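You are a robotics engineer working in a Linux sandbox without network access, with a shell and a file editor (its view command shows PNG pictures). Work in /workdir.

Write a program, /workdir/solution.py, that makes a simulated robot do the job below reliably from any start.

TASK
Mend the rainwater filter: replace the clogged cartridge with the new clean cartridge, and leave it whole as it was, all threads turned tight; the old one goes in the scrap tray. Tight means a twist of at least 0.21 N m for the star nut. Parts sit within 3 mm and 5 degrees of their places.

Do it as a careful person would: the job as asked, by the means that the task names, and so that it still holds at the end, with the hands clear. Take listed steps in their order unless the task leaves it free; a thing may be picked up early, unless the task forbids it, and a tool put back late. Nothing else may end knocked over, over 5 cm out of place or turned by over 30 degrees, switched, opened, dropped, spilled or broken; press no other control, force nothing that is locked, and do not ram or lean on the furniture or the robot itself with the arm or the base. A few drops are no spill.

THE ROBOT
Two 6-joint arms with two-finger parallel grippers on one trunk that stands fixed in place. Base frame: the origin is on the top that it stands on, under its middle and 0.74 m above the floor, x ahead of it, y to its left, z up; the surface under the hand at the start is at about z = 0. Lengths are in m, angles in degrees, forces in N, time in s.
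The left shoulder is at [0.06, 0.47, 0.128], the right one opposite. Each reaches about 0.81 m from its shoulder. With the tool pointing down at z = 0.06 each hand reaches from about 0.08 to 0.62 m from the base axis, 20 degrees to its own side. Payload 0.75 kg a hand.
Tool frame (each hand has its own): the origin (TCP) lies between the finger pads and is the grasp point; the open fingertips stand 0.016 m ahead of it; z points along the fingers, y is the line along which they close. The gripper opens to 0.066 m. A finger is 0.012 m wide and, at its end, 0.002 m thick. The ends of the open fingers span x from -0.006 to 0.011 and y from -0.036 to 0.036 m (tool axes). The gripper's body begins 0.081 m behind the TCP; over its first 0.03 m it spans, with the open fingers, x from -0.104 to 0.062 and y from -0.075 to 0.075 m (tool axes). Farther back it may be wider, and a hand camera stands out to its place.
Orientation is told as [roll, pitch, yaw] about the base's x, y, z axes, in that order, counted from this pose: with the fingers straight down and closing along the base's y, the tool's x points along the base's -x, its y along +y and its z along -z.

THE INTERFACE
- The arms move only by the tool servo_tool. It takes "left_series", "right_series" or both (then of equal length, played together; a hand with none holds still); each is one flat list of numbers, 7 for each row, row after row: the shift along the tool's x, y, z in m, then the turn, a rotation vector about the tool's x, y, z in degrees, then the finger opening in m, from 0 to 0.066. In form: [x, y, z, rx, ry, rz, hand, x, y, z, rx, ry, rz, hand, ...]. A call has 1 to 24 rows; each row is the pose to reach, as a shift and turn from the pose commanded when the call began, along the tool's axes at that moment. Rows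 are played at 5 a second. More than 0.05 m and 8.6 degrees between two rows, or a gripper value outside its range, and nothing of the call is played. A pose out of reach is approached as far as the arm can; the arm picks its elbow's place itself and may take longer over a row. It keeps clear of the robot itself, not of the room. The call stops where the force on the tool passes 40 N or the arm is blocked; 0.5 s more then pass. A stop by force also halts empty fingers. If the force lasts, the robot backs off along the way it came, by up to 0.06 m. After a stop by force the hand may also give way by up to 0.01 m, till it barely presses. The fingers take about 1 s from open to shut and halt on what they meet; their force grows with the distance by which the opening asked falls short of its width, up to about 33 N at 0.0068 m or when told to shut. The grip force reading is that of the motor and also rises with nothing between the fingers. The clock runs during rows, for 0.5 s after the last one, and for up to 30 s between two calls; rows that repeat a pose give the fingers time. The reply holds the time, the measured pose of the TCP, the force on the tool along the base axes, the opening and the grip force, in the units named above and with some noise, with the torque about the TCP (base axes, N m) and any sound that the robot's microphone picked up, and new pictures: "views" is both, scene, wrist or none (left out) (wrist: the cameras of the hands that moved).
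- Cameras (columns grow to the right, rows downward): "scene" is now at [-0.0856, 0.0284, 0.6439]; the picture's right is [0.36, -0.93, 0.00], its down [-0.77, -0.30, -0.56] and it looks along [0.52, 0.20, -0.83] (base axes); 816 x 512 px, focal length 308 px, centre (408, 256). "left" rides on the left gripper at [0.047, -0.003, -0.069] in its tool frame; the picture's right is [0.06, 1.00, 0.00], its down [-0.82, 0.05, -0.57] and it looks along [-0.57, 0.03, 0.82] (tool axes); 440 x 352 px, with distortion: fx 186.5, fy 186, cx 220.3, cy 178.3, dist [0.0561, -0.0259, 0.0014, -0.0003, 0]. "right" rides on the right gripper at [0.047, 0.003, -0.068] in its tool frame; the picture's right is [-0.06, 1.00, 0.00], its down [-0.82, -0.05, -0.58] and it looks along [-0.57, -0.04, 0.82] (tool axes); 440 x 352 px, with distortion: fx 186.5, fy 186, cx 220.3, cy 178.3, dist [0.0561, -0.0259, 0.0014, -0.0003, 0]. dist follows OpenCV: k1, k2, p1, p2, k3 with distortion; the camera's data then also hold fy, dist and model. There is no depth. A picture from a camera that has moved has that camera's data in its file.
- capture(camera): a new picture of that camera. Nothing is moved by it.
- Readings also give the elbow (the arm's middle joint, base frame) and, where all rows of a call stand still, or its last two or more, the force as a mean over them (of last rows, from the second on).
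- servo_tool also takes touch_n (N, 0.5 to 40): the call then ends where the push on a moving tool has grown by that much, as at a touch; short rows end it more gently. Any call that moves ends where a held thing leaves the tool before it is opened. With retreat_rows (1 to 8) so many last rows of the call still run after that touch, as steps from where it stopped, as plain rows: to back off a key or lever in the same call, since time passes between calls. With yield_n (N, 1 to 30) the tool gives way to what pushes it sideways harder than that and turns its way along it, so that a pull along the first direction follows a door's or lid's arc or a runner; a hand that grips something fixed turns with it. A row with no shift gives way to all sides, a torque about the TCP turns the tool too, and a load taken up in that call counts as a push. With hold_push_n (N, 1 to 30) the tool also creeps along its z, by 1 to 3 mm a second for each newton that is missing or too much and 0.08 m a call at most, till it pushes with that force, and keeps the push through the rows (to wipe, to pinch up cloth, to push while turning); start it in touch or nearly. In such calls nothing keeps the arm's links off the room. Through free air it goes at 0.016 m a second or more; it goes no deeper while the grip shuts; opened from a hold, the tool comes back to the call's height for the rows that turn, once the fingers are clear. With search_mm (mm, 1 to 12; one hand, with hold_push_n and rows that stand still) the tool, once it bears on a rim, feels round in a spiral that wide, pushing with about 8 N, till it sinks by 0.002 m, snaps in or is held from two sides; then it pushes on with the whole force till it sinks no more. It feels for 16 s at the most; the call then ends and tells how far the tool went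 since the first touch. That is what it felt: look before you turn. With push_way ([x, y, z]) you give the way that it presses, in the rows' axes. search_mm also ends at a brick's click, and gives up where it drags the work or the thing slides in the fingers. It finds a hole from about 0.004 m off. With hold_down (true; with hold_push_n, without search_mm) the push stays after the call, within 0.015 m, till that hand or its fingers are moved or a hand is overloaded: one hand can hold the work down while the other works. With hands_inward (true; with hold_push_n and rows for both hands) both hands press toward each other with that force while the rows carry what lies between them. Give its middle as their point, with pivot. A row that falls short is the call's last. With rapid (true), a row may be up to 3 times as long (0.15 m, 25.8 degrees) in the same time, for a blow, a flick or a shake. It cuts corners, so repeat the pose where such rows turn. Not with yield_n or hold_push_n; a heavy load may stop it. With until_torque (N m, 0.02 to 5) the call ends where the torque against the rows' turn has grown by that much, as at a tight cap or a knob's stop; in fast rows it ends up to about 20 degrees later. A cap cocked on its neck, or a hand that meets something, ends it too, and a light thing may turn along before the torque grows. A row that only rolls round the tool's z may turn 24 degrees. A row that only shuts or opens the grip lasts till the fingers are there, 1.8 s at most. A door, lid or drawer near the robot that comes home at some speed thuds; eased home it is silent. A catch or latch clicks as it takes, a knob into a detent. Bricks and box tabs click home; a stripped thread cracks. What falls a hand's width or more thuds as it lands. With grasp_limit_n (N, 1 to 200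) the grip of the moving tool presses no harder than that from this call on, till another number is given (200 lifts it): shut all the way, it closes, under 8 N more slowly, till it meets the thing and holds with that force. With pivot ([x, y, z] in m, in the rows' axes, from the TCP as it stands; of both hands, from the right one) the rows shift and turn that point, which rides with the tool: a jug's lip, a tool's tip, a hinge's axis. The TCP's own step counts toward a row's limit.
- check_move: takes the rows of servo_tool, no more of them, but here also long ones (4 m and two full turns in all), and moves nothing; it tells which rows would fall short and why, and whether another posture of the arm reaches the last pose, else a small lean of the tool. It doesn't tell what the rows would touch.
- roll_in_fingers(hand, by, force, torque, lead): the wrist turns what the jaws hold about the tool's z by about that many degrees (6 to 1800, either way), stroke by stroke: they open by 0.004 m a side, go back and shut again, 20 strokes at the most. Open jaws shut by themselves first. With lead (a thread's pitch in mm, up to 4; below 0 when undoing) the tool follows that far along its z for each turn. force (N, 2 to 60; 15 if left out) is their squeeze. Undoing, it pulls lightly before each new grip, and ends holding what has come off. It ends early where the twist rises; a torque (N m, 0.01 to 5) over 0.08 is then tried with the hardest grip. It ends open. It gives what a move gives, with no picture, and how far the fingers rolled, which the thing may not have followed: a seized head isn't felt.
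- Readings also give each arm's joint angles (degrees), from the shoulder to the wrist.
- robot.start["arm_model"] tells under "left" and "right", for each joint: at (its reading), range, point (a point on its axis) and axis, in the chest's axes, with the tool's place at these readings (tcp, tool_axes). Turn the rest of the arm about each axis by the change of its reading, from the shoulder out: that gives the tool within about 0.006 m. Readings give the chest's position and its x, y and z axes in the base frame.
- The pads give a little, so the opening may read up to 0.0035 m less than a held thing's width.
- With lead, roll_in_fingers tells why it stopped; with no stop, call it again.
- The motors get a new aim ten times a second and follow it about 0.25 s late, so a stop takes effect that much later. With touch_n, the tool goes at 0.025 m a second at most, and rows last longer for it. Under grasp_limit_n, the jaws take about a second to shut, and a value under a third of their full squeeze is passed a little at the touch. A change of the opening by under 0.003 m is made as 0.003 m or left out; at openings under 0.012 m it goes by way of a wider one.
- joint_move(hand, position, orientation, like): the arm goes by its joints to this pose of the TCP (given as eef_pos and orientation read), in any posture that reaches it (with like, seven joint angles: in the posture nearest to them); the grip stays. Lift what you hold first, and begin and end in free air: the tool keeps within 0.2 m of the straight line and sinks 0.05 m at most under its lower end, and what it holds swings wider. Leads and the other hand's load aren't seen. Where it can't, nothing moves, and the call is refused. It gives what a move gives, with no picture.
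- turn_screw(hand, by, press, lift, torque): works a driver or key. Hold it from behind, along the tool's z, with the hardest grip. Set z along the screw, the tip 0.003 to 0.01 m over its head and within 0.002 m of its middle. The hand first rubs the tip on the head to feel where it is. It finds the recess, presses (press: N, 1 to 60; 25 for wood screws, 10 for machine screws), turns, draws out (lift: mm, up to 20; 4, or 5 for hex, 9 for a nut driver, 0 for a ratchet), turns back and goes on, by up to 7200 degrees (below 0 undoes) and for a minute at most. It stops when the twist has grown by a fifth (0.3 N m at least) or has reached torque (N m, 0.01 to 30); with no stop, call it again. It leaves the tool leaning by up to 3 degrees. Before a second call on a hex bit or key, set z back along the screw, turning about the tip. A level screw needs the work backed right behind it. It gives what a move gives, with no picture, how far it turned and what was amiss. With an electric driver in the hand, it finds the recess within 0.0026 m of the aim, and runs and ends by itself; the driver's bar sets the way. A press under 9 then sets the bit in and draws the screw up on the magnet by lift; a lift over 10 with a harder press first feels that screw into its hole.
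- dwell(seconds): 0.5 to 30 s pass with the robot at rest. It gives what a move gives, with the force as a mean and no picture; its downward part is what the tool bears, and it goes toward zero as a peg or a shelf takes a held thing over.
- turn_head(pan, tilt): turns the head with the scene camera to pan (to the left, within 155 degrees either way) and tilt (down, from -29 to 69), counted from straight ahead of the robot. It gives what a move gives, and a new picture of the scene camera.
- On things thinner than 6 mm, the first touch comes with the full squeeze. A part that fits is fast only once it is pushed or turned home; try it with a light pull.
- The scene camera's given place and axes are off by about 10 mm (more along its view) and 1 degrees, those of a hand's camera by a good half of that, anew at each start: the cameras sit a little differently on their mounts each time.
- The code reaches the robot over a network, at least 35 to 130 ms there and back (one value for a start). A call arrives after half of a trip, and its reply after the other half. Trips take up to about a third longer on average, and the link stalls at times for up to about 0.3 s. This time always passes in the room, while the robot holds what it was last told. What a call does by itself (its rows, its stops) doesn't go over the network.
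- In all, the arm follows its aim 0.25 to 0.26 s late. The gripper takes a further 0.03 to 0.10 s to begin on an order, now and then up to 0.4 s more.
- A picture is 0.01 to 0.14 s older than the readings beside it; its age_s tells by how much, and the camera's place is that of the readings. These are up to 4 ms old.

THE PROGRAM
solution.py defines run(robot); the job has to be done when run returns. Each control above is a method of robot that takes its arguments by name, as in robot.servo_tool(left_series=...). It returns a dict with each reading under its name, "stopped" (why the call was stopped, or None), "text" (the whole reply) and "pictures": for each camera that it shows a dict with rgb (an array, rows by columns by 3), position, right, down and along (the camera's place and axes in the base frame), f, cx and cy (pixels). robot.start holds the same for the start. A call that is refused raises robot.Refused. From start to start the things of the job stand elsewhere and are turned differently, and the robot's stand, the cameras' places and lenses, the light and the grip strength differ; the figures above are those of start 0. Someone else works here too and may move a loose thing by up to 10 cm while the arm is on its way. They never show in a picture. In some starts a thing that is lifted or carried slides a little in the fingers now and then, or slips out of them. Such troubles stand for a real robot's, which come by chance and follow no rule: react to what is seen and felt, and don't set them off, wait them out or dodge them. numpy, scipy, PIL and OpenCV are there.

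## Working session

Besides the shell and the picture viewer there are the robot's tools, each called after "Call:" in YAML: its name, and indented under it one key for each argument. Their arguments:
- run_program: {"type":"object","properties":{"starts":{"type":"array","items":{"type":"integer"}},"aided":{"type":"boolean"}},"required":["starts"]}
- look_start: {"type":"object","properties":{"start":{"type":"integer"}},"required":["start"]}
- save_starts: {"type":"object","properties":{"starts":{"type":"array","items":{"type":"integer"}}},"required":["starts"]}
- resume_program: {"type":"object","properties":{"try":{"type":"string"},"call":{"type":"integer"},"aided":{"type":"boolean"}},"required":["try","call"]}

Start 0 reads:
time_s: 0.0
left_eef_pos: [0.3115, 0.1662, 0.2937]
left_orientation: [0.6, 0.5, -0.2]
left_ft_force: [-0.4, -1.1, -0.3]
left_torque: [-0.01, -0.02, -0.01]
left_opening: 0.066
left_finger_force: 0.1
left_joint angles: [50.3, 9.4, 0.0, 65.3, 0.1, 106.1, 50.1]
left_elbow: [0.1289, 0.3868, 0.4138]
right_eef_pos: [0.2802, -0.0686, 0.293]
right_orientation: [-0.7, 0.5, 0.3]
right_ft_force: [-0.4, 0.1, -0.1]
right_torque: [-0.02, 0.01, -0.01]
right_opening: 0.066
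right_finger_force: 0.2
right_joint angles: [61.2, 26.5, 0.0, 39.4, 0.1, 115.0, 60.9]
right_elbow: [0.15, -0.3059, 0.3701]
chest position: [-0.0, -0.0, 0.1279]
chest axes: [[1.0, -0.0002, 0.0], [0.0002, 1.0, 0.0], [0.0, 0.0, 1.0]]
head pan, tilt: [20.9, 55.9]
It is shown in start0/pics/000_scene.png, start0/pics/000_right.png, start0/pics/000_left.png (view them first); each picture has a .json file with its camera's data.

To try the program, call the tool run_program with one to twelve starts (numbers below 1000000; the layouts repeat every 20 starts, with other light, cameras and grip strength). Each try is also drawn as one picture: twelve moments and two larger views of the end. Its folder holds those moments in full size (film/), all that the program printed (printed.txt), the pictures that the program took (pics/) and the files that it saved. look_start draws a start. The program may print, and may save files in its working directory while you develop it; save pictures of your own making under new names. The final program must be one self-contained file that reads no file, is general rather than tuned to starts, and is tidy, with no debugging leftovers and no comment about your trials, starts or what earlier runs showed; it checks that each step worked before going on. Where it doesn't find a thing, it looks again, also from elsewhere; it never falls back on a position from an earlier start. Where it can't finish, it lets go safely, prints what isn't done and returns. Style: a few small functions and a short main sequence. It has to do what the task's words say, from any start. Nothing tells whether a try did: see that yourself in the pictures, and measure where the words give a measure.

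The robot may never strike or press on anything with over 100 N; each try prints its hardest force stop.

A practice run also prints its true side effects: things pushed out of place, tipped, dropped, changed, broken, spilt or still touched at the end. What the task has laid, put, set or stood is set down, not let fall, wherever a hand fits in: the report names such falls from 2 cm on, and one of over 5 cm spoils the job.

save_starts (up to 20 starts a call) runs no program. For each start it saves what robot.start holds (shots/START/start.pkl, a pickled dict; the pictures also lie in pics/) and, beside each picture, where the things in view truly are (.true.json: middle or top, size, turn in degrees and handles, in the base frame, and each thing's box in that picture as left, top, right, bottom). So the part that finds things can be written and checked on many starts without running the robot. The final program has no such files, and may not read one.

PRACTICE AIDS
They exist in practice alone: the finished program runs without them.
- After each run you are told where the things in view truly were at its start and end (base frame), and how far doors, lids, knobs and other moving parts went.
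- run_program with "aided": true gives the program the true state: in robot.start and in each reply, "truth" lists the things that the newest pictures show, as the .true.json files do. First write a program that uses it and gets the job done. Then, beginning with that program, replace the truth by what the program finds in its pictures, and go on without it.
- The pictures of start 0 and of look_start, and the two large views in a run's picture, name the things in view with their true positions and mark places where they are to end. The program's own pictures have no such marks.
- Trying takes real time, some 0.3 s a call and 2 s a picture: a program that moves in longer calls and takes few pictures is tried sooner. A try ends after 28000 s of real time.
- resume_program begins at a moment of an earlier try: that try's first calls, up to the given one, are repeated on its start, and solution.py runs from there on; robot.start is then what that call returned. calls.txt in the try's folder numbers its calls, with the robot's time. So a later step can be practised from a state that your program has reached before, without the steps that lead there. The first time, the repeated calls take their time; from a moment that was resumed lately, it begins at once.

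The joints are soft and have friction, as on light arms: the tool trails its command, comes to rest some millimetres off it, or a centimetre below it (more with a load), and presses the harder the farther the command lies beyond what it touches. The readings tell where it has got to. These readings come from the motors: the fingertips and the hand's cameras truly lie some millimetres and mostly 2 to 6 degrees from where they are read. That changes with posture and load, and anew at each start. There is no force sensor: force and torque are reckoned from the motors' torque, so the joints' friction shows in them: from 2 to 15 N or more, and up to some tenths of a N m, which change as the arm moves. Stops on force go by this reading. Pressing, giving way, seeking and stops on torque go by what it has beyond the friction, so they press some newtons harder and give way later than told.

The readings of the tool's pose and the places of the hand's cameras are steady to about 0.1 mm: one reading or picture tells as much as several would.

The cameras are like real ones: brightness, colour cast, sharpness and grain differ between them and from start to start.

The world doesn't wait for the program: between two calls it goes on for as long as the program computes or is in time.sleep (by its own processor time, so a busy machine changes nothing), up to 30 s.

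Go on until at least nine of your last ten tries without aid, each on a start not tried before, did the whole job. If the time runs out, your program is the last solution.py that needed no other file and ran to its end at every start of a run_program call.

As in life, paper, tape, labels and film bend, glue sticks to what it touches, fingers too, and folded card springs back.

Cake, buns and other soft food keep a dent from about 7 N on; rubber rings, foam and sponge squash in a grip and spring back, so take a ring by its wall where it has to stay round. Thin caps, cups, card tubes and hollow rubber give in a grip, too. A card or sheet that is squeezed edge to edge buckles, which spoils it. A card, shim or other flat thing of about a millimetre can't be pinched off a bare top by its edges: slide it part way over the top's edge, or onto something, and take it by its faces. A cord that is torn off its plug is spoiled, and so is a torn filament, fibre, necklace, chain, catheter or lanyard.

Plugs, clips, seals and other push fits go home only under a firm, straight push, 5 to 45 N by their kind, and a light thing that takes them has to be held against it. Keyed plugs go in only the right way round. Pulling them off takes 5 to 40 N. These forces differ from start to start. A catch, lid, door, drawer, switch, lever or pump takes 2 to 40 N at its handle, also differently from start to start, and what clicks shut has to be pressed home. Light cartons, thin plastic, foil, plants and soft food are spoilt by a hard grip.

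```bash
cd /workdir; ls -laR . | head -50; cat start0/pics/*.json; nproc; python3 -c "import cv2,numpy,scipy;print(cv2.__version__,numpy.__version__,scipy.__version__)"
```

```text
.:
total 16
drwxr-xr-x  4 agent agent 4096 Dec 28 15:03 .
drwxr-xr-x 22 root  root  4096 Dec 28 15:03 ..
drwxr-xr-x  2 agent agent 4096 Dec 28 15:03 pics
drwxr-xr-x  3 agent agent 4096 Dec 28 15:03 start0

./pics:
total 8
drwxr-xr-x 2 agent agent 4096 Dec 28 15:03 .
drwxr-xr-x 4 agent agent 4096 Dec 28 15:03 ..

./start0:
total 12
drwxr-xr-x 3 agent agent 4096 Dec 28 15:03 .
drwxr-xr-x 4 agent agent 4096 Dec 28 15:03 ..
drwxr-xr-x 2 agent agent 4096 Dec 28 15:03 pics

./start0/pics:
total 1076
drwxr-xr-x 2 agent agent   4096 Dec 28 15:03 .
drwxr-xr-x 3 agent agent   4096 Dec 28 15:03 ..
-rw-r--r-- 1 agent agent    277 Jan  1  1970 000_left.json
-rw-r--r-- 1 agent agent 245879 Jan  1  1970 000_left.png
-rw-r--r-- 1 agent agent    280 Jan  1  1970 000_right.json
-rw-r--r-- 1 agent agent 209038 Jan  1  1970 000_right.png
-rw-r--r-- 1 agent agent    199 Jan  1  1970 000_scene.json
-rw-r--r-- 1 agent agent 617418 Jan  1  1970 000_scene.png
{"position": [0.2661, 0.1632, 0.3617], "right": [-0.0538, 0.9985, 0.0103], "down": [0.8223, 0.0385, 0.5678], "along": [0.5665, 0.0391, -0.8231], "f": 186.5, "cx": 220.3, "cy": 178.3, "fy": 186.0, "dist": [0.0561, -0.0259, 0.0014, -0.0003, 0], "model": "radial", "age_s": 0.071}{"position": [0.2334, -0.0656, 0.3621], "right": [0.0565, 0.9983, -0.0142], "down": [0.8217, -0.0384, 0.5686], "along": [0.5671, -0.0438, -0.8225], "f": 186.5, "cx": 220.3, "cy": 178.3, "fy": 186.0, "dist": [0.0561, -0.0259, 0.0014, -0.0003, 0], "model": "radial", "age_s": 0.084}{"position": [-0.0856, 0.0284, 0.6439], "right": [0.3564, -0.9343, 0.0], "down": [-0.7739, -0.2952, -0.5603], "along":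 [0.5235, 0.1997, -0.8283], "f": 307.8, "cx": 408.0, "cy": 256.0, "age_s": 0.076}2
4.12.0 2.3.5 1.16.1
```

View /workdir/start0/pics/000_scene.png

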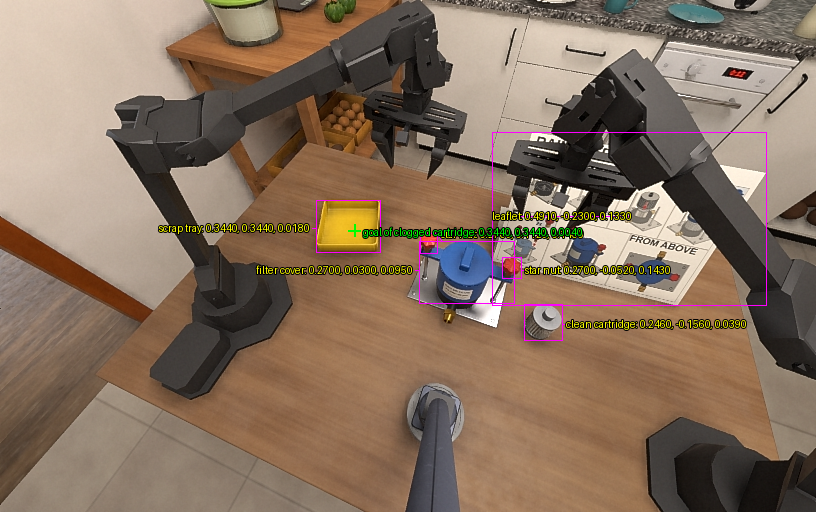

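View /workdir/start0/pics/000_right.png

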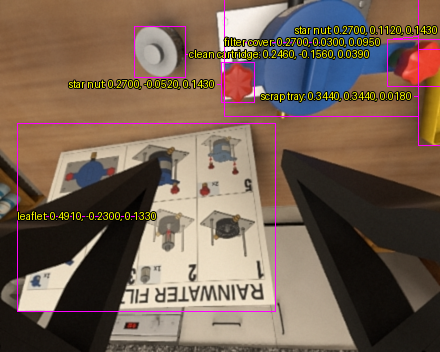

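View /workdir/start0/pics/000_left.png

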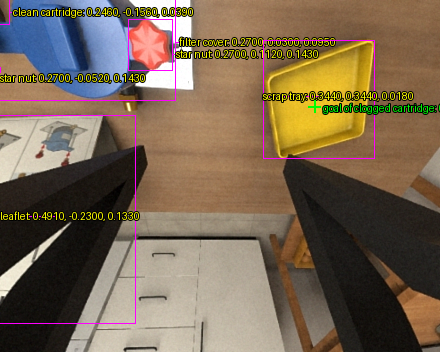

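Call:
save_starts:
  starts: [0,1,2,3,4,5,6,7,8,9,10,11,12,13,14,15,16,17,18,19]

```text
shots/0: start.pkl, pics/000_scene.true.json, pics/000_right.true.json, pics/000_left.true.json
shots/1: start.pkl, pics/000_scene.true.json, pics/000_right.true.json, pics/000_left.true.json
shots/2: start.pkl, pics/000_scene.true.json, pics/000_right.true.json, pics/000_left.true.json
shots/3: start.pkl, pics/000_scene.true.json, pics/000_right.true.json, pics/000_left.true.json
shots/4: start.pkl, pics/000_scene.true.json, pics/000_right.true.json, pics/000_left.true.json
shots/5: start.pkl, pics/000_scene.true.json, pics/000_right.true.json, pics/000_left.true.json
shots/6: start.pkl, pics/000_scene.true.json, pics/000_right.true.json, pics/000_left.true.json
shots/7: start.pkl, pics/000_scene.true.json, pics/000_right.true.json, pics/000_left.true.json
shots/8: start.pkl, pics/000_scene.true.json, pics/000_right.true.json, pics/000_left.true.json
shots/9: start.pkl, pics/000_scene.true.json, pics/000_right.true.json, pics/000_left.true.json
shots/10: start.pkl, pics/000_scene.true.json, pics/000_right.true.json, pics/000_left.true.json
shots/11: start.pkl, pics/000_scene.true.json, pics/000_right.true.json, pics/000_left.true.json
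shots/12: start.pkl, pics/000_scene.true.json, pics/000_right.true.json, pics/000_left.true.json
shots/13: start.pkl, pics/000_scene.true.json, pics/000_right.true.json, pics/000_left.true.json
shots/14: start.pkl, pics/000_scene.true.json, pics/000_right.true.json, pics/000_left.true.json
shots/15: start.pkl, pics/000_scene.true.json, pics/000_right.true.json, pics/000_left.true.json
shots/16: start.pkl, pics/000_scene.true.json, pics/000_right.true.json, pics/000_left.true.json
shots/17: start.pkl, pics/000_scene.true.json, pics/000_right.true.json, pics/000_left.true.json
shots/18: start.pkl, pics/000_scene.true.json, pics/000_right.true.json, pics/000_left.true.json
shots/19: start.pkl, pics/000_scene.true.json, pics/000_right.true.json, pics/000_left.true.json
```

```bash
cd /workdir; ls -R shots/0 pics | head -40; cat shots/0/pics/*scene.true.json; python3 -c "
import pickle
d=pickle.load(open('shots/0/start.pkl','rb'))
for k,v in d.items():
    if k!='pictures': print(k,v)
print({k:{a:b for a,b in v.items() if a!='rgb'} for k,v in d['pictures'].items()})
"
```

```text
pics:

shots/0:
pics
start.pkl

shots/0/pics:
000_left.json
000_left.png
000_left.true.json
000_right.json
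000_right.png
000_right.true.json
000_scene.json
000_scene.png
000_scene.true.json
{"time_s": 0.0, "things": [{"name": "clean cartridge", "centre": [0.246, -0.156, 0.039], "size": [0.056, 0.056, 0.078], "yaw": 179.0, "tilt": 0, "foot_top_z": [0.0, 0.078], "box": [524, 304, 562, 340]}, {"name": "filter cover", "centre": [0.27, 0.03, 0.095], "size": [0.19, 0.106, 0.098], "yaw": -90.0, "tilt": 0, "foot_top_z": [0.046, 0.144], "box": [419, 241, 514, 303]}, {"name": "star nut", "centre": [0.27, 0.112, 0.143], "size": [0.031, 0.031, 0.038], "yaw": -90.0, "tilt": 0, "foot_top_z": [0.124, 0.162], "box": [420, 233, 437, 253]}, {"name": "star nut", "centre": [0.27, -0.052, 0.143], "size": [0.031, 0.031, 0.038], "yaw": -90.0, "tilt": 0, "foot_top_z": [0.124, 0.162], "box": [502, 257, 521, 278]}, {"name": "scrap", "top": [0.344, 0.344, 0.004], "size": [0.144, 0.144], "yaw": -69.0}, {"name": "leaflet", "centre": [0.491, -0.23, 0.133], "size": [0.42, 0.193, 0.265], "yaw": -86.0, "tilt": 0, "foot_top_z": [0.0, 0.265], "box": [492, 132, 766, 305]}, {"name": "scrap tray", "centre": [0.344, 0.344, 0.018], "size": [0.15, 0.15, 0.035], "yaw": -69.0, "tilt": 0, "foot_top_z": [0.0, 0.035], "box": [316, 200, 380, 252]}]}stopped None
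text time_s: 0.0
left_eef_pos: [0.3115, 0.1662, 0.2937]
left_orientation: [0.6, 0.5, -0.2]
left_ft_force: [-0.4, -1.1, -0.3]
left_torque: [-0.01, -0.02, -0.01]
left_opening: 0.066
left_finger_force: 0.1
left_joint angles: [50.3, 9.4, 0.0, 65.3, 0.1, 106.1, 50.1]
left_elbow: [0.1289, 0.3868, 0.4138]
right_eef_pos: [0.2802, -0.0686, 0.293]
right_orientation: [-0.7, 0.5, 0.3]
right_ft_force: [-0.4, 0.1, -0.1]
right_torque: [-0.02, 0.01, -0.01]
right_opening: 0.066
right_finger_force: 0.2
right_joint angles: [61.2, 26.5, 0.0, 39.4, 0.1, 115.0, 60.9]
right_elbow: [0.15, -0.3059, 0.3701]
chest position: [-0.0, -0.0, 0.1279]
chest axes: [[1.0, -0.0002, 0.0], [0.0002, 1.0, 0.0], [0.0, 0.0, 1.0]]
head pan, tilt: [20.9, 55.9]
time_s 0.0
left_eef_pos [0.3115, 0.1662, 0.2937]
left_orientation [0.6, 0.5, -0.2]
left_ft_force [-0.4, -1.1, -0.3]
left_torque [-0.01, -0.02, -0.01]
left_opening 0.066
left_finger_force 0.1
left_joint angles [50.3, 9.4, 0.0, 65.3, 0.1, 106.1, 50.1]
left_elbow [0.1289, 0.3868, 0.4138]
right_eef_pos [0.2802, -0.0686, 0.293]
right_orientation [-0.7, 0.5, 0.3]
right_ft_force [-0.4, 0.1, -0.1]
right_torque [-0.02, 0.01, -0.01]
right_opening 0.066
right_finger_force 0.2
right_joint angles [61.2, 26.5, 0.0, 39.4, 0.1, 115.0, 60.9]
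right_elbow [0.15, -0.3059, 0.3701]
chest position [-0.0, -0.0, 0.1279]
chest axes [[1.0, -0.0002, 0.0], [0.0002, 1.0, 0.0], [0.0, 0.0, 1.0]]
head pan, tilt [20.9, 55.9]
arm_model {'left': {'at': [50.34, 9.43, 0.01, 65.26, 0.07, 106.15, 50.08], 'range': [[-175.0, 175.0], [-104.0, 70.0], [0.0, 0.0], [2.0, 178.0], [-175.0, 175.0], [-105.0, 126.0], [-175.0, 175.0]], 'point': [[0.06, 0.47, -0.048], [0.06, 0.47, 0.0], [0.06, 0.47, 0.0], [0.1289, 0.3869, 0.2862], [0.252, 0.2384, 0.339], [0.3135, 0.1642, 0.3654], [0.3125, 0.1653, 0.2607]], 'axis': [[0.0, 0.0, -1.0], [0.7699, 0.6382, 0.0], [0.0, 0.0, 0.0], [0.7699, 0.6382, 0.0], [-0.6155, 0.7425, -0.2641], [0.7701, 0.6379, -0.0012], [0.0103, -0.0105, 0.9999]], 'slides': [False, False, False, False, False, False, False], 'tcp': [0.3116, 0.1662, 0.1657], 'tool_axes': [[-0.9999, 0.0041, 0.0095], [0.0042, 0.9999, 0.0104], [-0.0095, 0.0105, -0.9999]]}, 'right': {'at': [61.21, 26.5, 0.0, 39.37, 0.13, 115.03, 60.93], 'range': [[-175.0, 175.0], [-104.0, 70.0], [0.0, 0.0], [2.0, 178.0], [-175.0, 175.0], [-105.0, 126.0], [-175.0, 175.0]], 'point': [[0.06, -0.47, -0.048], [0.06, -0.47, 0.0], [0.06, -0.47, 0.0], [0.1501, -0.306, 0.2419], [0.2381, -0.146, 0.3237], [0.282, -0.0661, 0.3646], [0.281, -0.0674, 0.2598]], 'axis': [[0.0, 0.0, 1.0], [-0.8764, 0.4817, 0.0], [0.0, 0.0, 0.0], [-0.8764, 0.4817, 0.0], [0.4396, 0.7998, 0.4088], [-0.8768, 0.4808, 0.0021], [-0.0094, -0.0127, -0.9999]], 'slides': [False, False, False, False, False, False, False], 'tcp': [0.2802, -0.0686, 0.1649], 'tool_axes': [[-1.0, -0.0049, 0.0087], [-0.005, 0.9999, -0.0127], [-0.0086, -0.0127, -0.9999]]}}
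{'scene': {'position': array([-0.0856,  0.0284,  0.6439]), 'right': array([ 0.3564, -0.9343,  0.    ]), 'down': array([-0.7739, -0.2952, -0.5603]), 'along': array([ 0.5235,  0.1997, -0.8283]), 'f': 307.8, 'cx': 408.0, 'cy': 256.0, 'age_s': 0.076}, 'right': {'position': array([ 0.2334, -0.0656,  0.3621]), 'right': array([ 0.0565,  0.9983, -0.0142]), 'down': array([ 0.8217, -0.0384,  0.5686]), 'along': array([ 0.5671, -0.0438, -0.8225]), 'f': 186.5, 'cx': 220.3, 'cy': 178.3, 'fy': 186.0, 'dist': array([ 0.0561, -0.0259,  0.0014, -0.0003,  0.    ]), 'model': 'radial', 'age_s': 0.084}, 'left': {'position': array([0.2661, 0.1632, 0.3617]), 'right': array([-0.0538,  0.9985,  0.0103]), 'down': array([0.8223, 0.0385, 0.5678]), 'along': array([ 0.5665,  0.0391, -0.8231]), 'f': 186.5, 'cx': 220.3, 'cy': 178.3, 'fy': 186.0, 'dist': array([ 0.0561, -0.0259,  0.0014, -0.0003,  0.    ]), 'model': 'radial', 'age_s': 0.071}}
```

```bash
cd /workdir; mkdir -p v; python3 -c "
import json,pickle,cv2,numpy as np
for s in range(20):
    t=json.load(open(f'shots/{s}/pics/000_scene.true.json'))
    d=pickle.load(open(f'shots/{s}/start.pkl','rb'))
    print(s,d['head pan, tilt'],d['left_eef_pos'],d['right_eef_pos'],d['chest position'],d['pictures']['scene']['position'],d['pictures']['scene']['f'],d['pictures']['left']['f'])
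    for th in t['things']:
        if th['name']!='scrap': print('   ',th['name'],th.get('centre'),th['size'],th['yaw'],th.get('foot_top_z'))
ims=[cv2.imread(f'shots/{s}/pics/000_scene.png') for s in range(20)]
for k in range(4):
    r=ims[k*6:k*6+6]
    while len(r)<6: r.append(np.zeros_like(ims[0]))
    cv2.imwrite(f'v/m{k}.png',np.vstack([np.hstack(r[i:i+2]) for i in (0,2,4)]))
"
```

```text
0 [20.9, 55.9] [0.3115, 0.1662, 0.2937] [0.2802, -0.0686, 0.293] [-0.0, -0.0, 0.1279] [-0.0856  0.0284  0.6439] 307.8 186.5
    clean cartridge [0.246, -0.156, 0.039] [0.056, 0.056, 0.078] 179.0 [0.0, 0.078]
    filter cover [0.27, 0.03, 0.095] [0.19, 0.106, 0.098] -90.0 [0.046, 0.144]
    star nut [0.27, 0.112, 0.143] [0.031, 0.031, 0.038] -90.0 [0.124, 0.162]
    star nut [0.27, -0.052, 0.143] [0.031, 0.031, 0.038] -90.0 [0.124, 0.162]
    leaflet [0.491, -0.23, 0.133] [0.42, 0.193, 0.265] -86.0 [0.0, 0.265]
    scrap tray [0.344, 0.344, 0.018] [0.15, 0.15, 0.035] -69.0 [0.0, 0.035]
1 [-5.7, 62.2] [0.2811, 0.0655, 0.293] [0.299, -0.1879, 0.2938] [0.0002, 0.0001, 0.1279] [-0.0891 -0.0071  0.6358] 389.0 186.5
    clean cartridge [0.161, -0.222, 0.039] [0.056, 0.056, 0.078] -77.0 [0.0, 0.078]
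    filter cover [0.22, -0.02, 0.095] [0.19, 0.106, 0.098] -90.0 [0.046, 0.144]
    star nut [0.22, 0.062, 0.143] [0.031, 0.031, 0.038] -90.0 [0.124, 0.162]
    star nut [0.22, -0.102, 0.143] [0.031, 0.031, 0.038] -90.0 [0.124, 0.162]
    leaflet [0.424, -0.306, 0.133] [0.42, 0.193, 0.265] -81.0 [0.0, 0.265]
    scrap tray [0.267, 0.209, 0.018] [0.15, 0.15, 0.035] -64.0 [0.0, 0.035]
2 [18.4, 64.1] [0.2879, 0.2061, 0.2944] [0.3005, -0.4703, 0.3251] [0.0, 0.0, 0.1279] [-0.0951  0.0216  0.6334] 410.7 186.5
    clean cartridge [0.316, -0.127, 0.039] [0.056, 0.056, 0.078] 168.0 [0.0, 0.078]
    filter cover [0.27, 0.08, 0.095] [0.19, 0.106, 0.098] -90.0 [0.046, 0.144]
    star nut [0.27, 0.162, 0.143] [0.031, 0.031, 0.038] -90.0 [0.124, 0.162]
    star nut [0.27, -0.002, 0.143] [0.031, 0.031, 0.038] -90.0 [0.124, 0.162]
    scrap tray [0.27, 0.302, 0.018] [0.15, 0.15, 0.035] -73.0 [0.0, 0.035]
3 [-3.1, 68.3] [0.3969, 0.4693, 0.2891] [0.3193, -0.2702, 0.2946] [-0.0001, -0.0, 0.1281] [-0.098  -0.0034  0.6287] 354.3 186.5
    clean cartridge [0.147, -0.268, 0.039] [0.056, 0.056, 0.078] -3.0 [0.0, 0.078]
    filter cover [0.17, -0.07, 0.095] [0.19, 0.106, 0.098] -90.0 [0.046, 0.144]
    star nut [0.17, 0.012, 0.143] [0.031, 0.031, 0.038] -90.0 [0.124, 0.162]
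    star nut [0.17, -0.152, 0.143] [0.031, 0.031, 0.038] -90.0 [0.124, 0.162]
    leaflet [0.366, -0.272, 0.133] [0.42, 0.193, 0.265] -95.0 [0.0, 0.265]
    scrap tray [0.295, 0.147, 0.018] [0.15, 0.15, 0.035] -53.0 [0.0, 0.035]
4 [6.0, 58.6] [0.2779, 0.0756, 0.293] [0.2997, -0.1877, 0.2943] [-0.0, 0.0001, 0.128] [-0.0843  0.0079  0.6404] 341.5 186.5
    clean cartridge [0.283, -0.297, 0.039] [0.056, 0.056, 0.078] 180.0 [0.0, 0.078]
    filter cover [0.27, -0.02, 0.095] [0.19, 0.106, 0.098] -90.0 [0.046, 0.144]
    star nut [0.27, 0.062, 0.143] [0.031, 0.031, 0.038] -90.0 [0.124, 0.162]
    star nut [0.27, -0.102, 0.143] [0.031, 0.031, 0.038] -90.0 [0.124, 0.162]
    leaflet [0.463, -0.346, 0.133] [0.42, 0.193, 0.265] -86.0 [0.0, 0.265]
    scrap tray [0.241, 0.234, 0.018] [0.15, 0.15, 0.035] -85.0 [0.0, 0.035]
5 [18.8, 68.7] [0.2702, 0.0997, 0.2931] [0.2659, -0.1116, 0.2938] [0.0001, -0.0, 0.1282] [-0.1018  0.0198  0.6281] 382.1 186.5
    clean cartridge [0.04, -0.107, 0.039] [0.056, 0.056, 0.078] 143.0 [0.0, 0.078]
    filter cover [0.17, -0.02, 0.095] [0.19, 0.106, 0.098] -90.0 [0.046, 0.144]
    star nut [0.17, 0.062, 0.143] [0.031, 0.031, 0.038] -90.0 [0.124, 0.162]
    star nut [0.17, -0.102, 0.143] [0.031, 0.031, 0.038] -90.0 [0.124, 0.162]
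    scrap tray [0.159, 0.232, 0.018] [0.15, 0.15, 0.035] -116.0 [0.0, 0.035]
    leaflet [0.335, -0.387, 0.133] [0.42, 0.193, 0.265] -75.0 [0.0, 0.265]
6 [-15.8, 62.0] [0.3967, 0.4707, 0.2889] [0.3633, -0.345, 0.2944] [0.0001, -0.0, 0.1279] [-0.0913 -0.0194  0.636 ] 344.5 186.5
    clean cartridge [0.182, -0.273, 0.039] [0.056, 0.056, 0.078] -100.0 [0.0, 0.078]
    filter cover [0.17, -0.07, 0.095] [0.19, 0.106, 0.098] -90.0 [0.046, 0.144]
    star nut [0.17, 0.012, 0.143] [0.031, 0.031, 0.038] -90.0 [0.124, 0.162]
    star nut [0.17, -0.152, 0.143] [0.031, 0.031, 0.038] -90.0 [0.124, 0.162]
    leaflet [0.383, -0.295, 0.133] [0.42, 0.193, 0.265] -81.0 [0.0, 0.265]
7 [-15.4, 57.3] [0.3008, 0.4698, 0.3251] [0.3011, -0.1847, 0.3188] [-0.0001, 0.0001, 0.1279] [-0.0849 -0.0206  0.6421] 359.5 186.5
    clean cartridge [0.336, -0.282, 0.039] [0.056, 0.056, 0.078] -78.0 [0.0, 0.078]
    filter cover [0.32, -0.07, 0.095] [0.19, 0.106, 0.098] -90.0 [0.046, 0.144]
    star nut [0.32, 0.012, 0.143] [0.031, 0.031, 0.038] -90.0 [0.124, 0.162]
    star nut [0.32, -0.152, 0.143] [0.031, 0.031, 0.038] -90.0 [0.124, 0.162]
    leaflet [0.546, -0.372, 0.133] [0.42, 0.193, 0.265] -81.0 [0.0, 0.265]
    scrap tray [0.382, 0.201, 0.018] [0.15, 0.15, 0.035] -125.0 [0.0, 0.035]
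8 [2.0, 57.5] [0.2831, 0.0569, 0.2925] [0.3015, -0.1846, 0.3281] [0.0, 0.0001, 0.1279] [-0.0825  0.0027  0.6417] 308.6 186.5
    clean cartridge [0.182, -0.143, 0.039] [0.056, 0.056, 0.078] -51.0 [0.0, 0.078]
    filter cover [0.32, -0.07, 0.095] [0.19, 0.106, 0.098] -90.0 [0.046, 0.144]
    star nut [0.32, 0.012, 0.143] [0.031, 0.031, 0.038] -90.0 [0.124, 0.162]
    star nut [0.32, -0.152, 0.143] [0.031, 0.031, 0.038] -90.0 [0.124, 0.162]
    scrap tray [0.251, 0.167, 0.018] [0.15, 0.15, 0.035] -92.0 [0.0, 0.035]
    leaflet [0.542, -0.256, 0.133] [0.42, 0.193, 0.265] -95.0 [0.0, 0.265]
9 [18.6, 68.8] [0.3971, 0.4695, 0.2891] [0.3202, -0.269, 0.2947] [-0.0001, -0.0001, 0.1279] [-0.1018  0.0196  0.6281] 322.9 186.5
    clean cartridge [0.26, -0.235, 0.039] [0.056, 0.056, 0.078] -76.0 [0.0, 0.078]
    filter cover [0.17, -0.07, 0.095] [0.19, 0.106, 0.098] -90.0 [0.046, 0.144]
    star nut [0.17, 0.012, 0.143] [0.031, 0.031, 0.038] -90.0 [0.124, 0.162]
    star nut [0.17, -0.152, 0.143] [0.031, 0.031, 0.038] -90.0 [0.124, 0.162]
    leaflet [0.424, -0.342, 0.133] [0.42, 0.193, 0.265] -92.0 [0.0, 0.265]
10 [11.9, 66.8] [0.2775, 0.0795, 0.2929] [0.2677, -0.108, 0.2931] [0.0, 0.0, 0.128] [-0.097   0.0134  0.6303] 414.8 186.5
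    clean cartridge [0.254, -0.191, 0.039] [0.056, 0.056, 0.078] 45.0 [0.0, 0.078]
    filter cover [0.22, -0.02, 0.095] [0.19, 0.106, 0.098] -90.0 [0.046, 0.144]
    star nut [0.22, 0.062, 0.143] [0.031, 0.031, 0.038] -90.0 [0.124, 0.162]
    star nut [0.22, -0.102, 0.143] [0.031, 0.031, 0.038] -90.0 [0.124, 0.162]
    leaflet [0.461, -0.221, 0.133] [0.42, 0.193, 0.265] -91.0 [0.0, 0.265]
    scrap tray [0.192, 0.272, 0.018] [0.15, 0.15, 0.035] -72.0 [0.0, 0.035]
11 [-1.0, 66.5] [0.2887, 0.2045, 0.2938] [0.2828, -0.0594, 0.2929] [-0.0002, -0.0, 0.1277] [-0.0952 -0.001   0.6306] 356.8 186.5
    clean cartridge [0.282, -0.194, 0.039] [0.056, 0.056, 0.078] 179.0 [0.0, 0.078]
    filter cover [0.27, 0.08, 0.095] [0.19, 0.106, 0.098] -90.0 [0.046, 0.144]
    star nut [0.27, 0.162, 0.143] [0.031, 0.031, 0.038] -90.0 [0.124, 0.162]
    star nut [0.27, -0.002, 0.143] [0.031, 0.031, 0.038] -90.0 [0.124, 0.162]
    leaflet [0.513, -0.12, 0.133] [0.42, 0.193, 0.265] -90.0 [0.0, 0.265]
    scrap tray [0.349, 0.353, 0.018] [0.15, 0.15, 0.035] -101.0 [0.0, 0.035]
12 [17.6, 47.3] [0.294, 0.2987, 0.3522] [0.3007, -0.47, 0.3253] [0.0001, -0.0001, 0.1281] [-0.0746  0.0271  0.6568] 382.5 186.5
    clean cartridge [0.275, -0.111, 0.039] [0.056, 0.056, 0.078] 180.0 [0.0, 0.078]
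    filter cover [0.27, 0.08, 0.095] [0.19, 0.106, 0.098] -90.0 [0.046, 0.144]
    star nut [0.27, 0.162, 0.143] [0.031, 0.031, 0.038] -90.0 [0.124, 0.162]
    star nut [0.27, -0.002, 0.143] [0.031, 0.031, 0.038] -90.0 [0.124, 0.162]
    scrap tray [0.391, 0.337, 0.018] [0.15, 0.15, 0.035] -115.0 [0.0, 0.035]
13 [-4.8, 52.3] [0.3013, 0.1849, 0.2935] [0.2692, -0.1045, 0.2935] [0.0001, 0.0, 0.1278] [-0.0763 -0.0071  0.6492] 349.2 186.5
    clean cartridge [0.203, -0.267, 0.039] [0.056, 0.056, 0.078] 163.0 [0.0, 0.078]
    filter cover [0.22, 0.03, 0.095] [0.19, 0.106, 0.098] -90.0 [0.046, 0.144]
    star nut [0.22, 0.112, 0.143] [0.031, 0.031, 0.038] -90.0 [0.124, 0.162]
    star nut [0.22, -0.052, 0.143] [0.031, 0.031, 0.038] -90.0 [0.124, 0.162]
    scrap tray [0.274, 0.26, 0.018] [0.15, 0.15, 0.035] -58.0 [0.0, 0.035]
    leaflet [0.438, -0.256, 0.133] [0.42, 0.193, 0.265] -82.0 [0.0, 0.265]
14 [8.2, 62.8] [0.3004, 0.4699, 0.3248] [0.3018, -0.1829, 0.3208] [-0.0001, -0.0002, 0.128] [-0.0904  0.01    0.635 ] 393.7 186.5
    clean cartridge [0.24, -0.273, 0.039] [0.056, 0.056, 0.078] -32.0 [0.0, 0.078]
    filter cover [0.22, -0.07, 0.095] [0.19, 0.106, 0.098] -90.0 [0.046, 0.144]
    star nut [0.22, 0.012, 0.143] [0.031, 0.031, 0.038] -90.0 [0.124, 0.162]
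    star nut [0.22, -0.152, 0.143] [0.031, 0.031, 0.038] -90.0 [0.124, 0.162]
    leaflet [0.438, -0.353, 0.133] [0.42, 0.193, 0.265] -91.0 [0.0, 0.265]
    scrap tray [0.261, 0.246, 0.018] [0.15, 0.15, 0.035] -112.0 [0.0, 0.035]
15 [8.0, 62.3] [0.264, 0.1175, 0.2934] [0.3078, -0.1739, 0.3282] [0.0001, -0.0001, 0.1282] [-0.0897  0.01    0.6356] 392.6 186.5
    clean cartridge [0.175, -0.178, 0.039] [0.056, 0.056, 0.078] -128.0 [0.0, 0.078]
    filter cover [0.27, -0.02, 0.095] [0.19, 0.106, 0.098] -90.0 [0.046, 0.144]
    star nut [0.27, 0.062, 0.143] [0.031, 0.031, 0.038] -90.0 [0.124, 0.162]
    star nut [0.27, -0.102, 0.143] [0.031, 0.031, 0.038] -90.0 [0.124, 0.162]
    scrap tray [0.225, 0.214, 0.018] [0.15, 0.15, 0.035] -81.0 [0.0, 0.035]
    leaflet [0.529, -0.209, 0.133] [0.42, 0.193, 0.265] -91.0 [0.0, 0.265]
16 [4.3, 65.0] [0.2796, 0.0704, 0.2933] [0.3135, -0.1627, 0.2931] [-0.0001, -0.0001, 0.128] [-0.0932  0.0051  0.6323] 323.7 186.5
    clean cartridge [0.154, -0.25, 0.039] [0.056, 0.056, 0.078] 119.0 [0.0, 0.078]
    filter cover [0.17, -0.02, 0.095] [0.19, 0.106, 0.098] -90.0 [0.046, 0.144]
    star nut [0.17, 0.062, 0.143] [0.031, 0.031, 0.038] -90.0 [0.124, 0.162]
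    star nut [0.17, -0.102, 0.143] [0.031, 0.031, 0.038] -90.0 [0.124, 0.162]
    leaflet [0.394, -0.245, 0.133] [0.42, 0.193, 0.265] -94.0 [0.0, 0.265]
    scrap tray [0.112, 0.216, 0.018] [0.15, 0.15, 0.035] -57.0 [0.0, 0.035]
17 [14.5, 58.5] [0.2652, 0.1138, 0.2935] [0.3016, -0.1839, 0.2941] [0.0001, 0.0002, 0.1279] [-0.0863  0.0192  0.6404] 409.5 186.5
    clean cartridge [0.24, -0.203, 0.039] [0.056, 0.056, 0.078] 107.0 [0.0, 0.078]
    filter cover [0.22, -0.02, 0.095] [0.19, 0.106, 0.098] -90.0 [0.046, 0.144]
    star nut [0.22, 0.062, 0.143] [0.031, 0.031, 0.038] -90.0 [0.124, 0.162]
    star nut [0.22, -0.102, 0.143] [0.031, 0.031, 0.038] -90.0 [0.124, 0.162]
    leaflet [0.449, -0.235, 0.133] [0.42, 0.193, 0.265] -95.0 [0.0, 0.265]
    scrap tray [0.36, 0.215, 0.018] [0.15, 0.15, 0.035] -58.0 [0.0, 0.035]
18 [8.0, 64.4] [0.2724, 0.0959, 0.2932] [0.299, -0.1878, 0.2938] [-0.0001, 0.0, 0.128] [-0.0928  0.0095  0.633 ] 365.7 186.5
    clean cartridge [0.237, -0.217, 0.039] [0.056, 0.056, 0.078] -48.0 [0.0, 0.078]
    filter cover [0.17, -0.02, 0.095] [0.19, 0.106, 0.098] -90.0 [0.046, 0.144]
    star nut [0.17, 0.062, 0.143] [0.031, 0.031, 0.038] -90.0 [0.124, 0.162]
    star nut [0.17, -0.102, 0.143] [0.031, 0.031, 0.038] -90.0 [0.124, 0.162]
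    leaflet [0.426, -0.218, 0.133] [0.42, 0.193, 0.265] -89.0 [0.0, 0.265]
    scrap tray [0.114, 0.221, 0.018] [0.15, 0.15, 0.035] -56.0 [0.0, 0.035]
19 [17.4, 68.8] [0.3007, 0.4696, 0.3249] [0.312, -0.2776, 0.3172] [0.0, -0.0, 0.128] [-0.1014  0.0183  0.6282] 363.8 186.5
    clean cartridge [0.135, -0.233, 0.039] [0.056, 0.056, 0.078] 168.0 [0.0, 0.078]
    filter cover [0.17, -0.07, 0.095] [0.19, 0.106, 0.098] -90.0 [0.046, 0.144]
    star nut [0.17, 0.012, 0.143] [0.031, 0.031, 0.038] -90.0 [0.124, 0.162]
    star nut [0.17, -0.152, 0.143] [0.031, 0.031, 0.038] -90.0 [0.124, 0.162]
    leaflet [0.394, -0.228, 0.133] [0.42, 0.193, 0.265] -99.0 [0.0, 0.265]
```

View /workdir/v/m0.png

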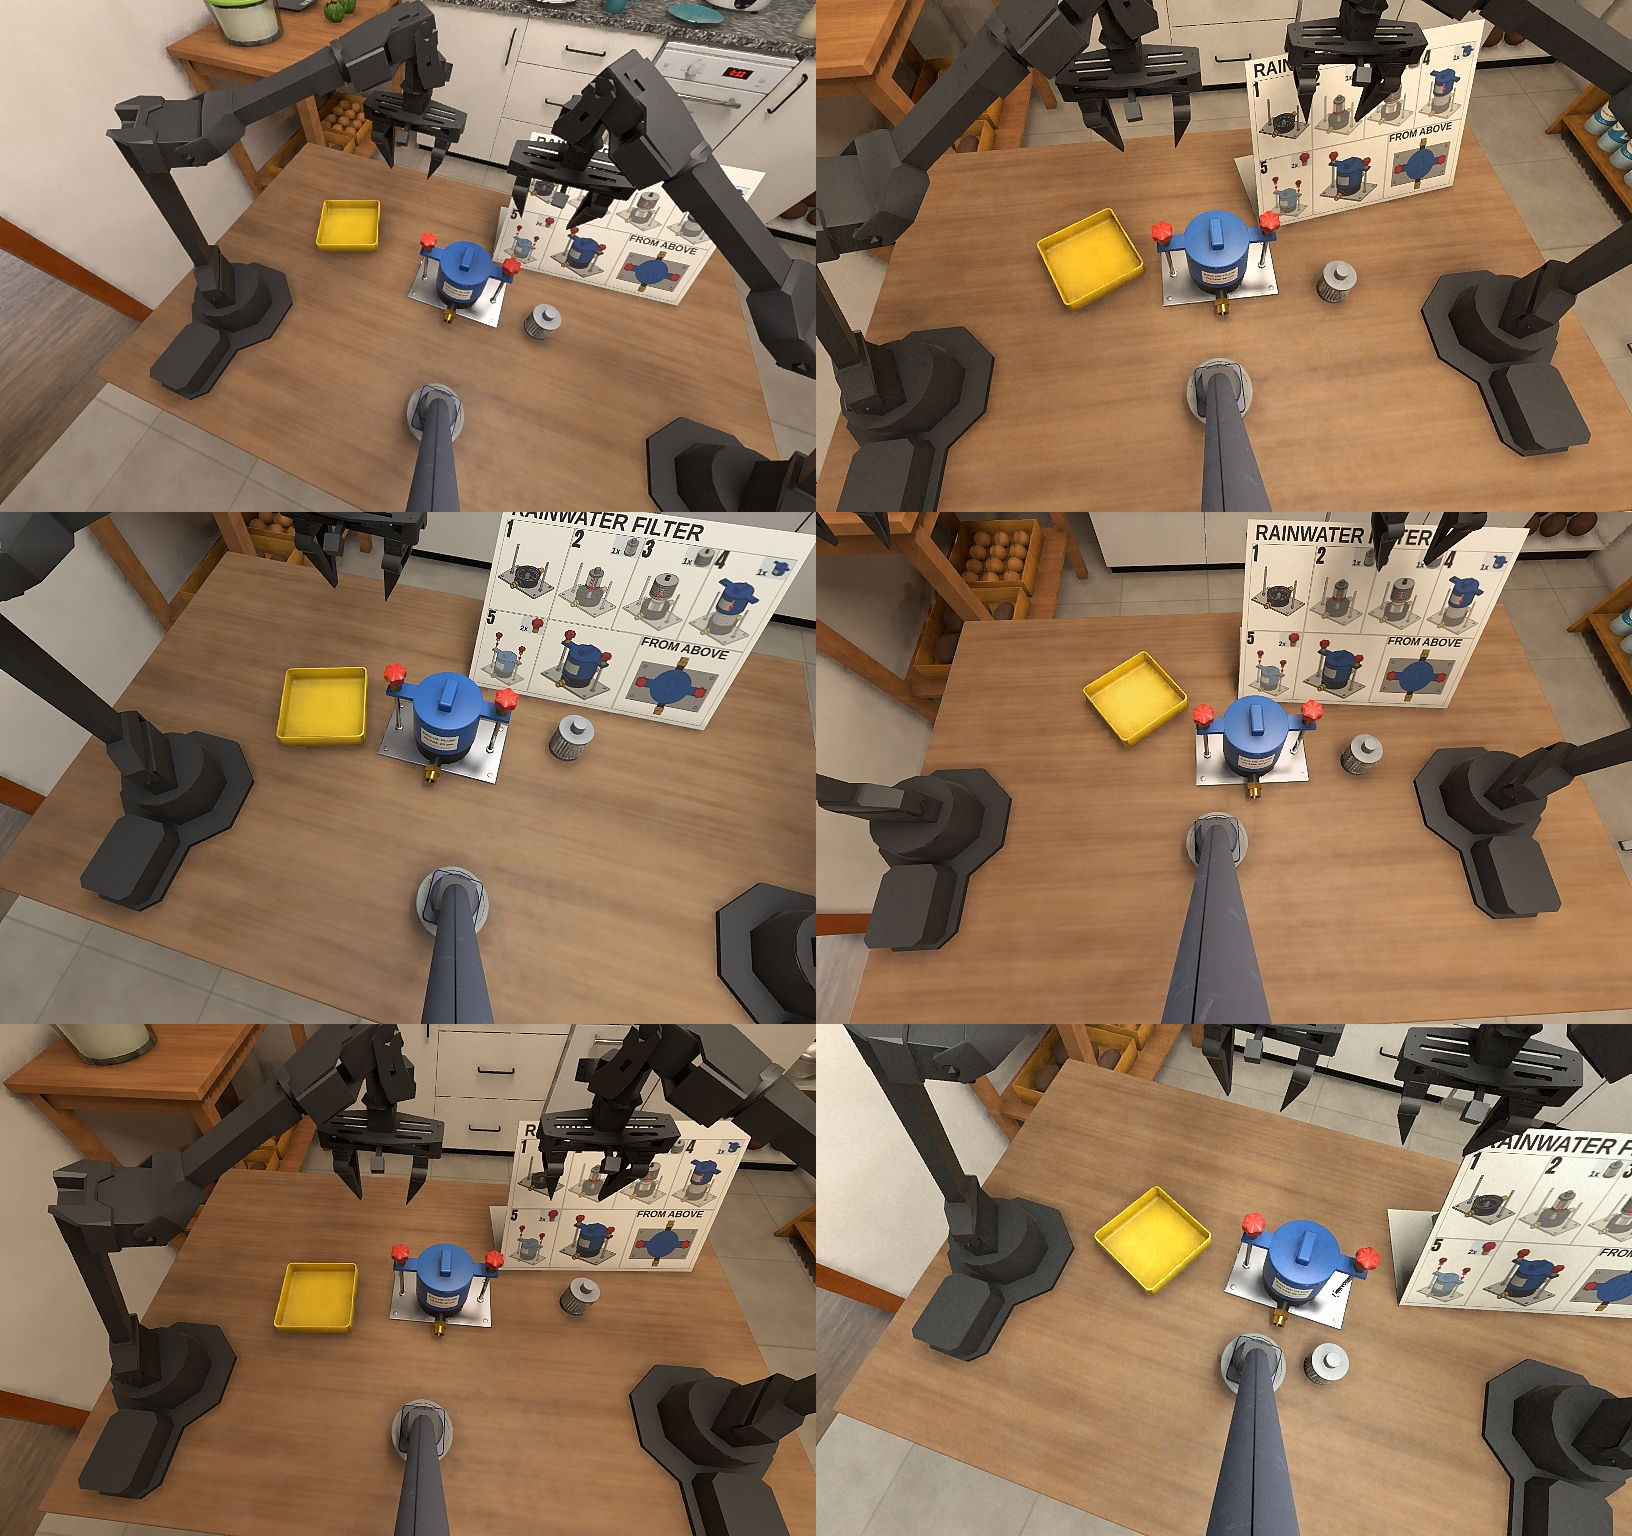

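```bash
cd /workdir; python3 -c "
import cv2,numpy as np
a=cv2.imread('shots/2/pics/000_scene.png')[0:290,370:816]
cv2.imwrite('v/a.png',cv2.resize(a,None,fx=3.5,fy=3.5,interpolation=cv2.INTER_CUBIC))
"
```

```text
(no output)
```

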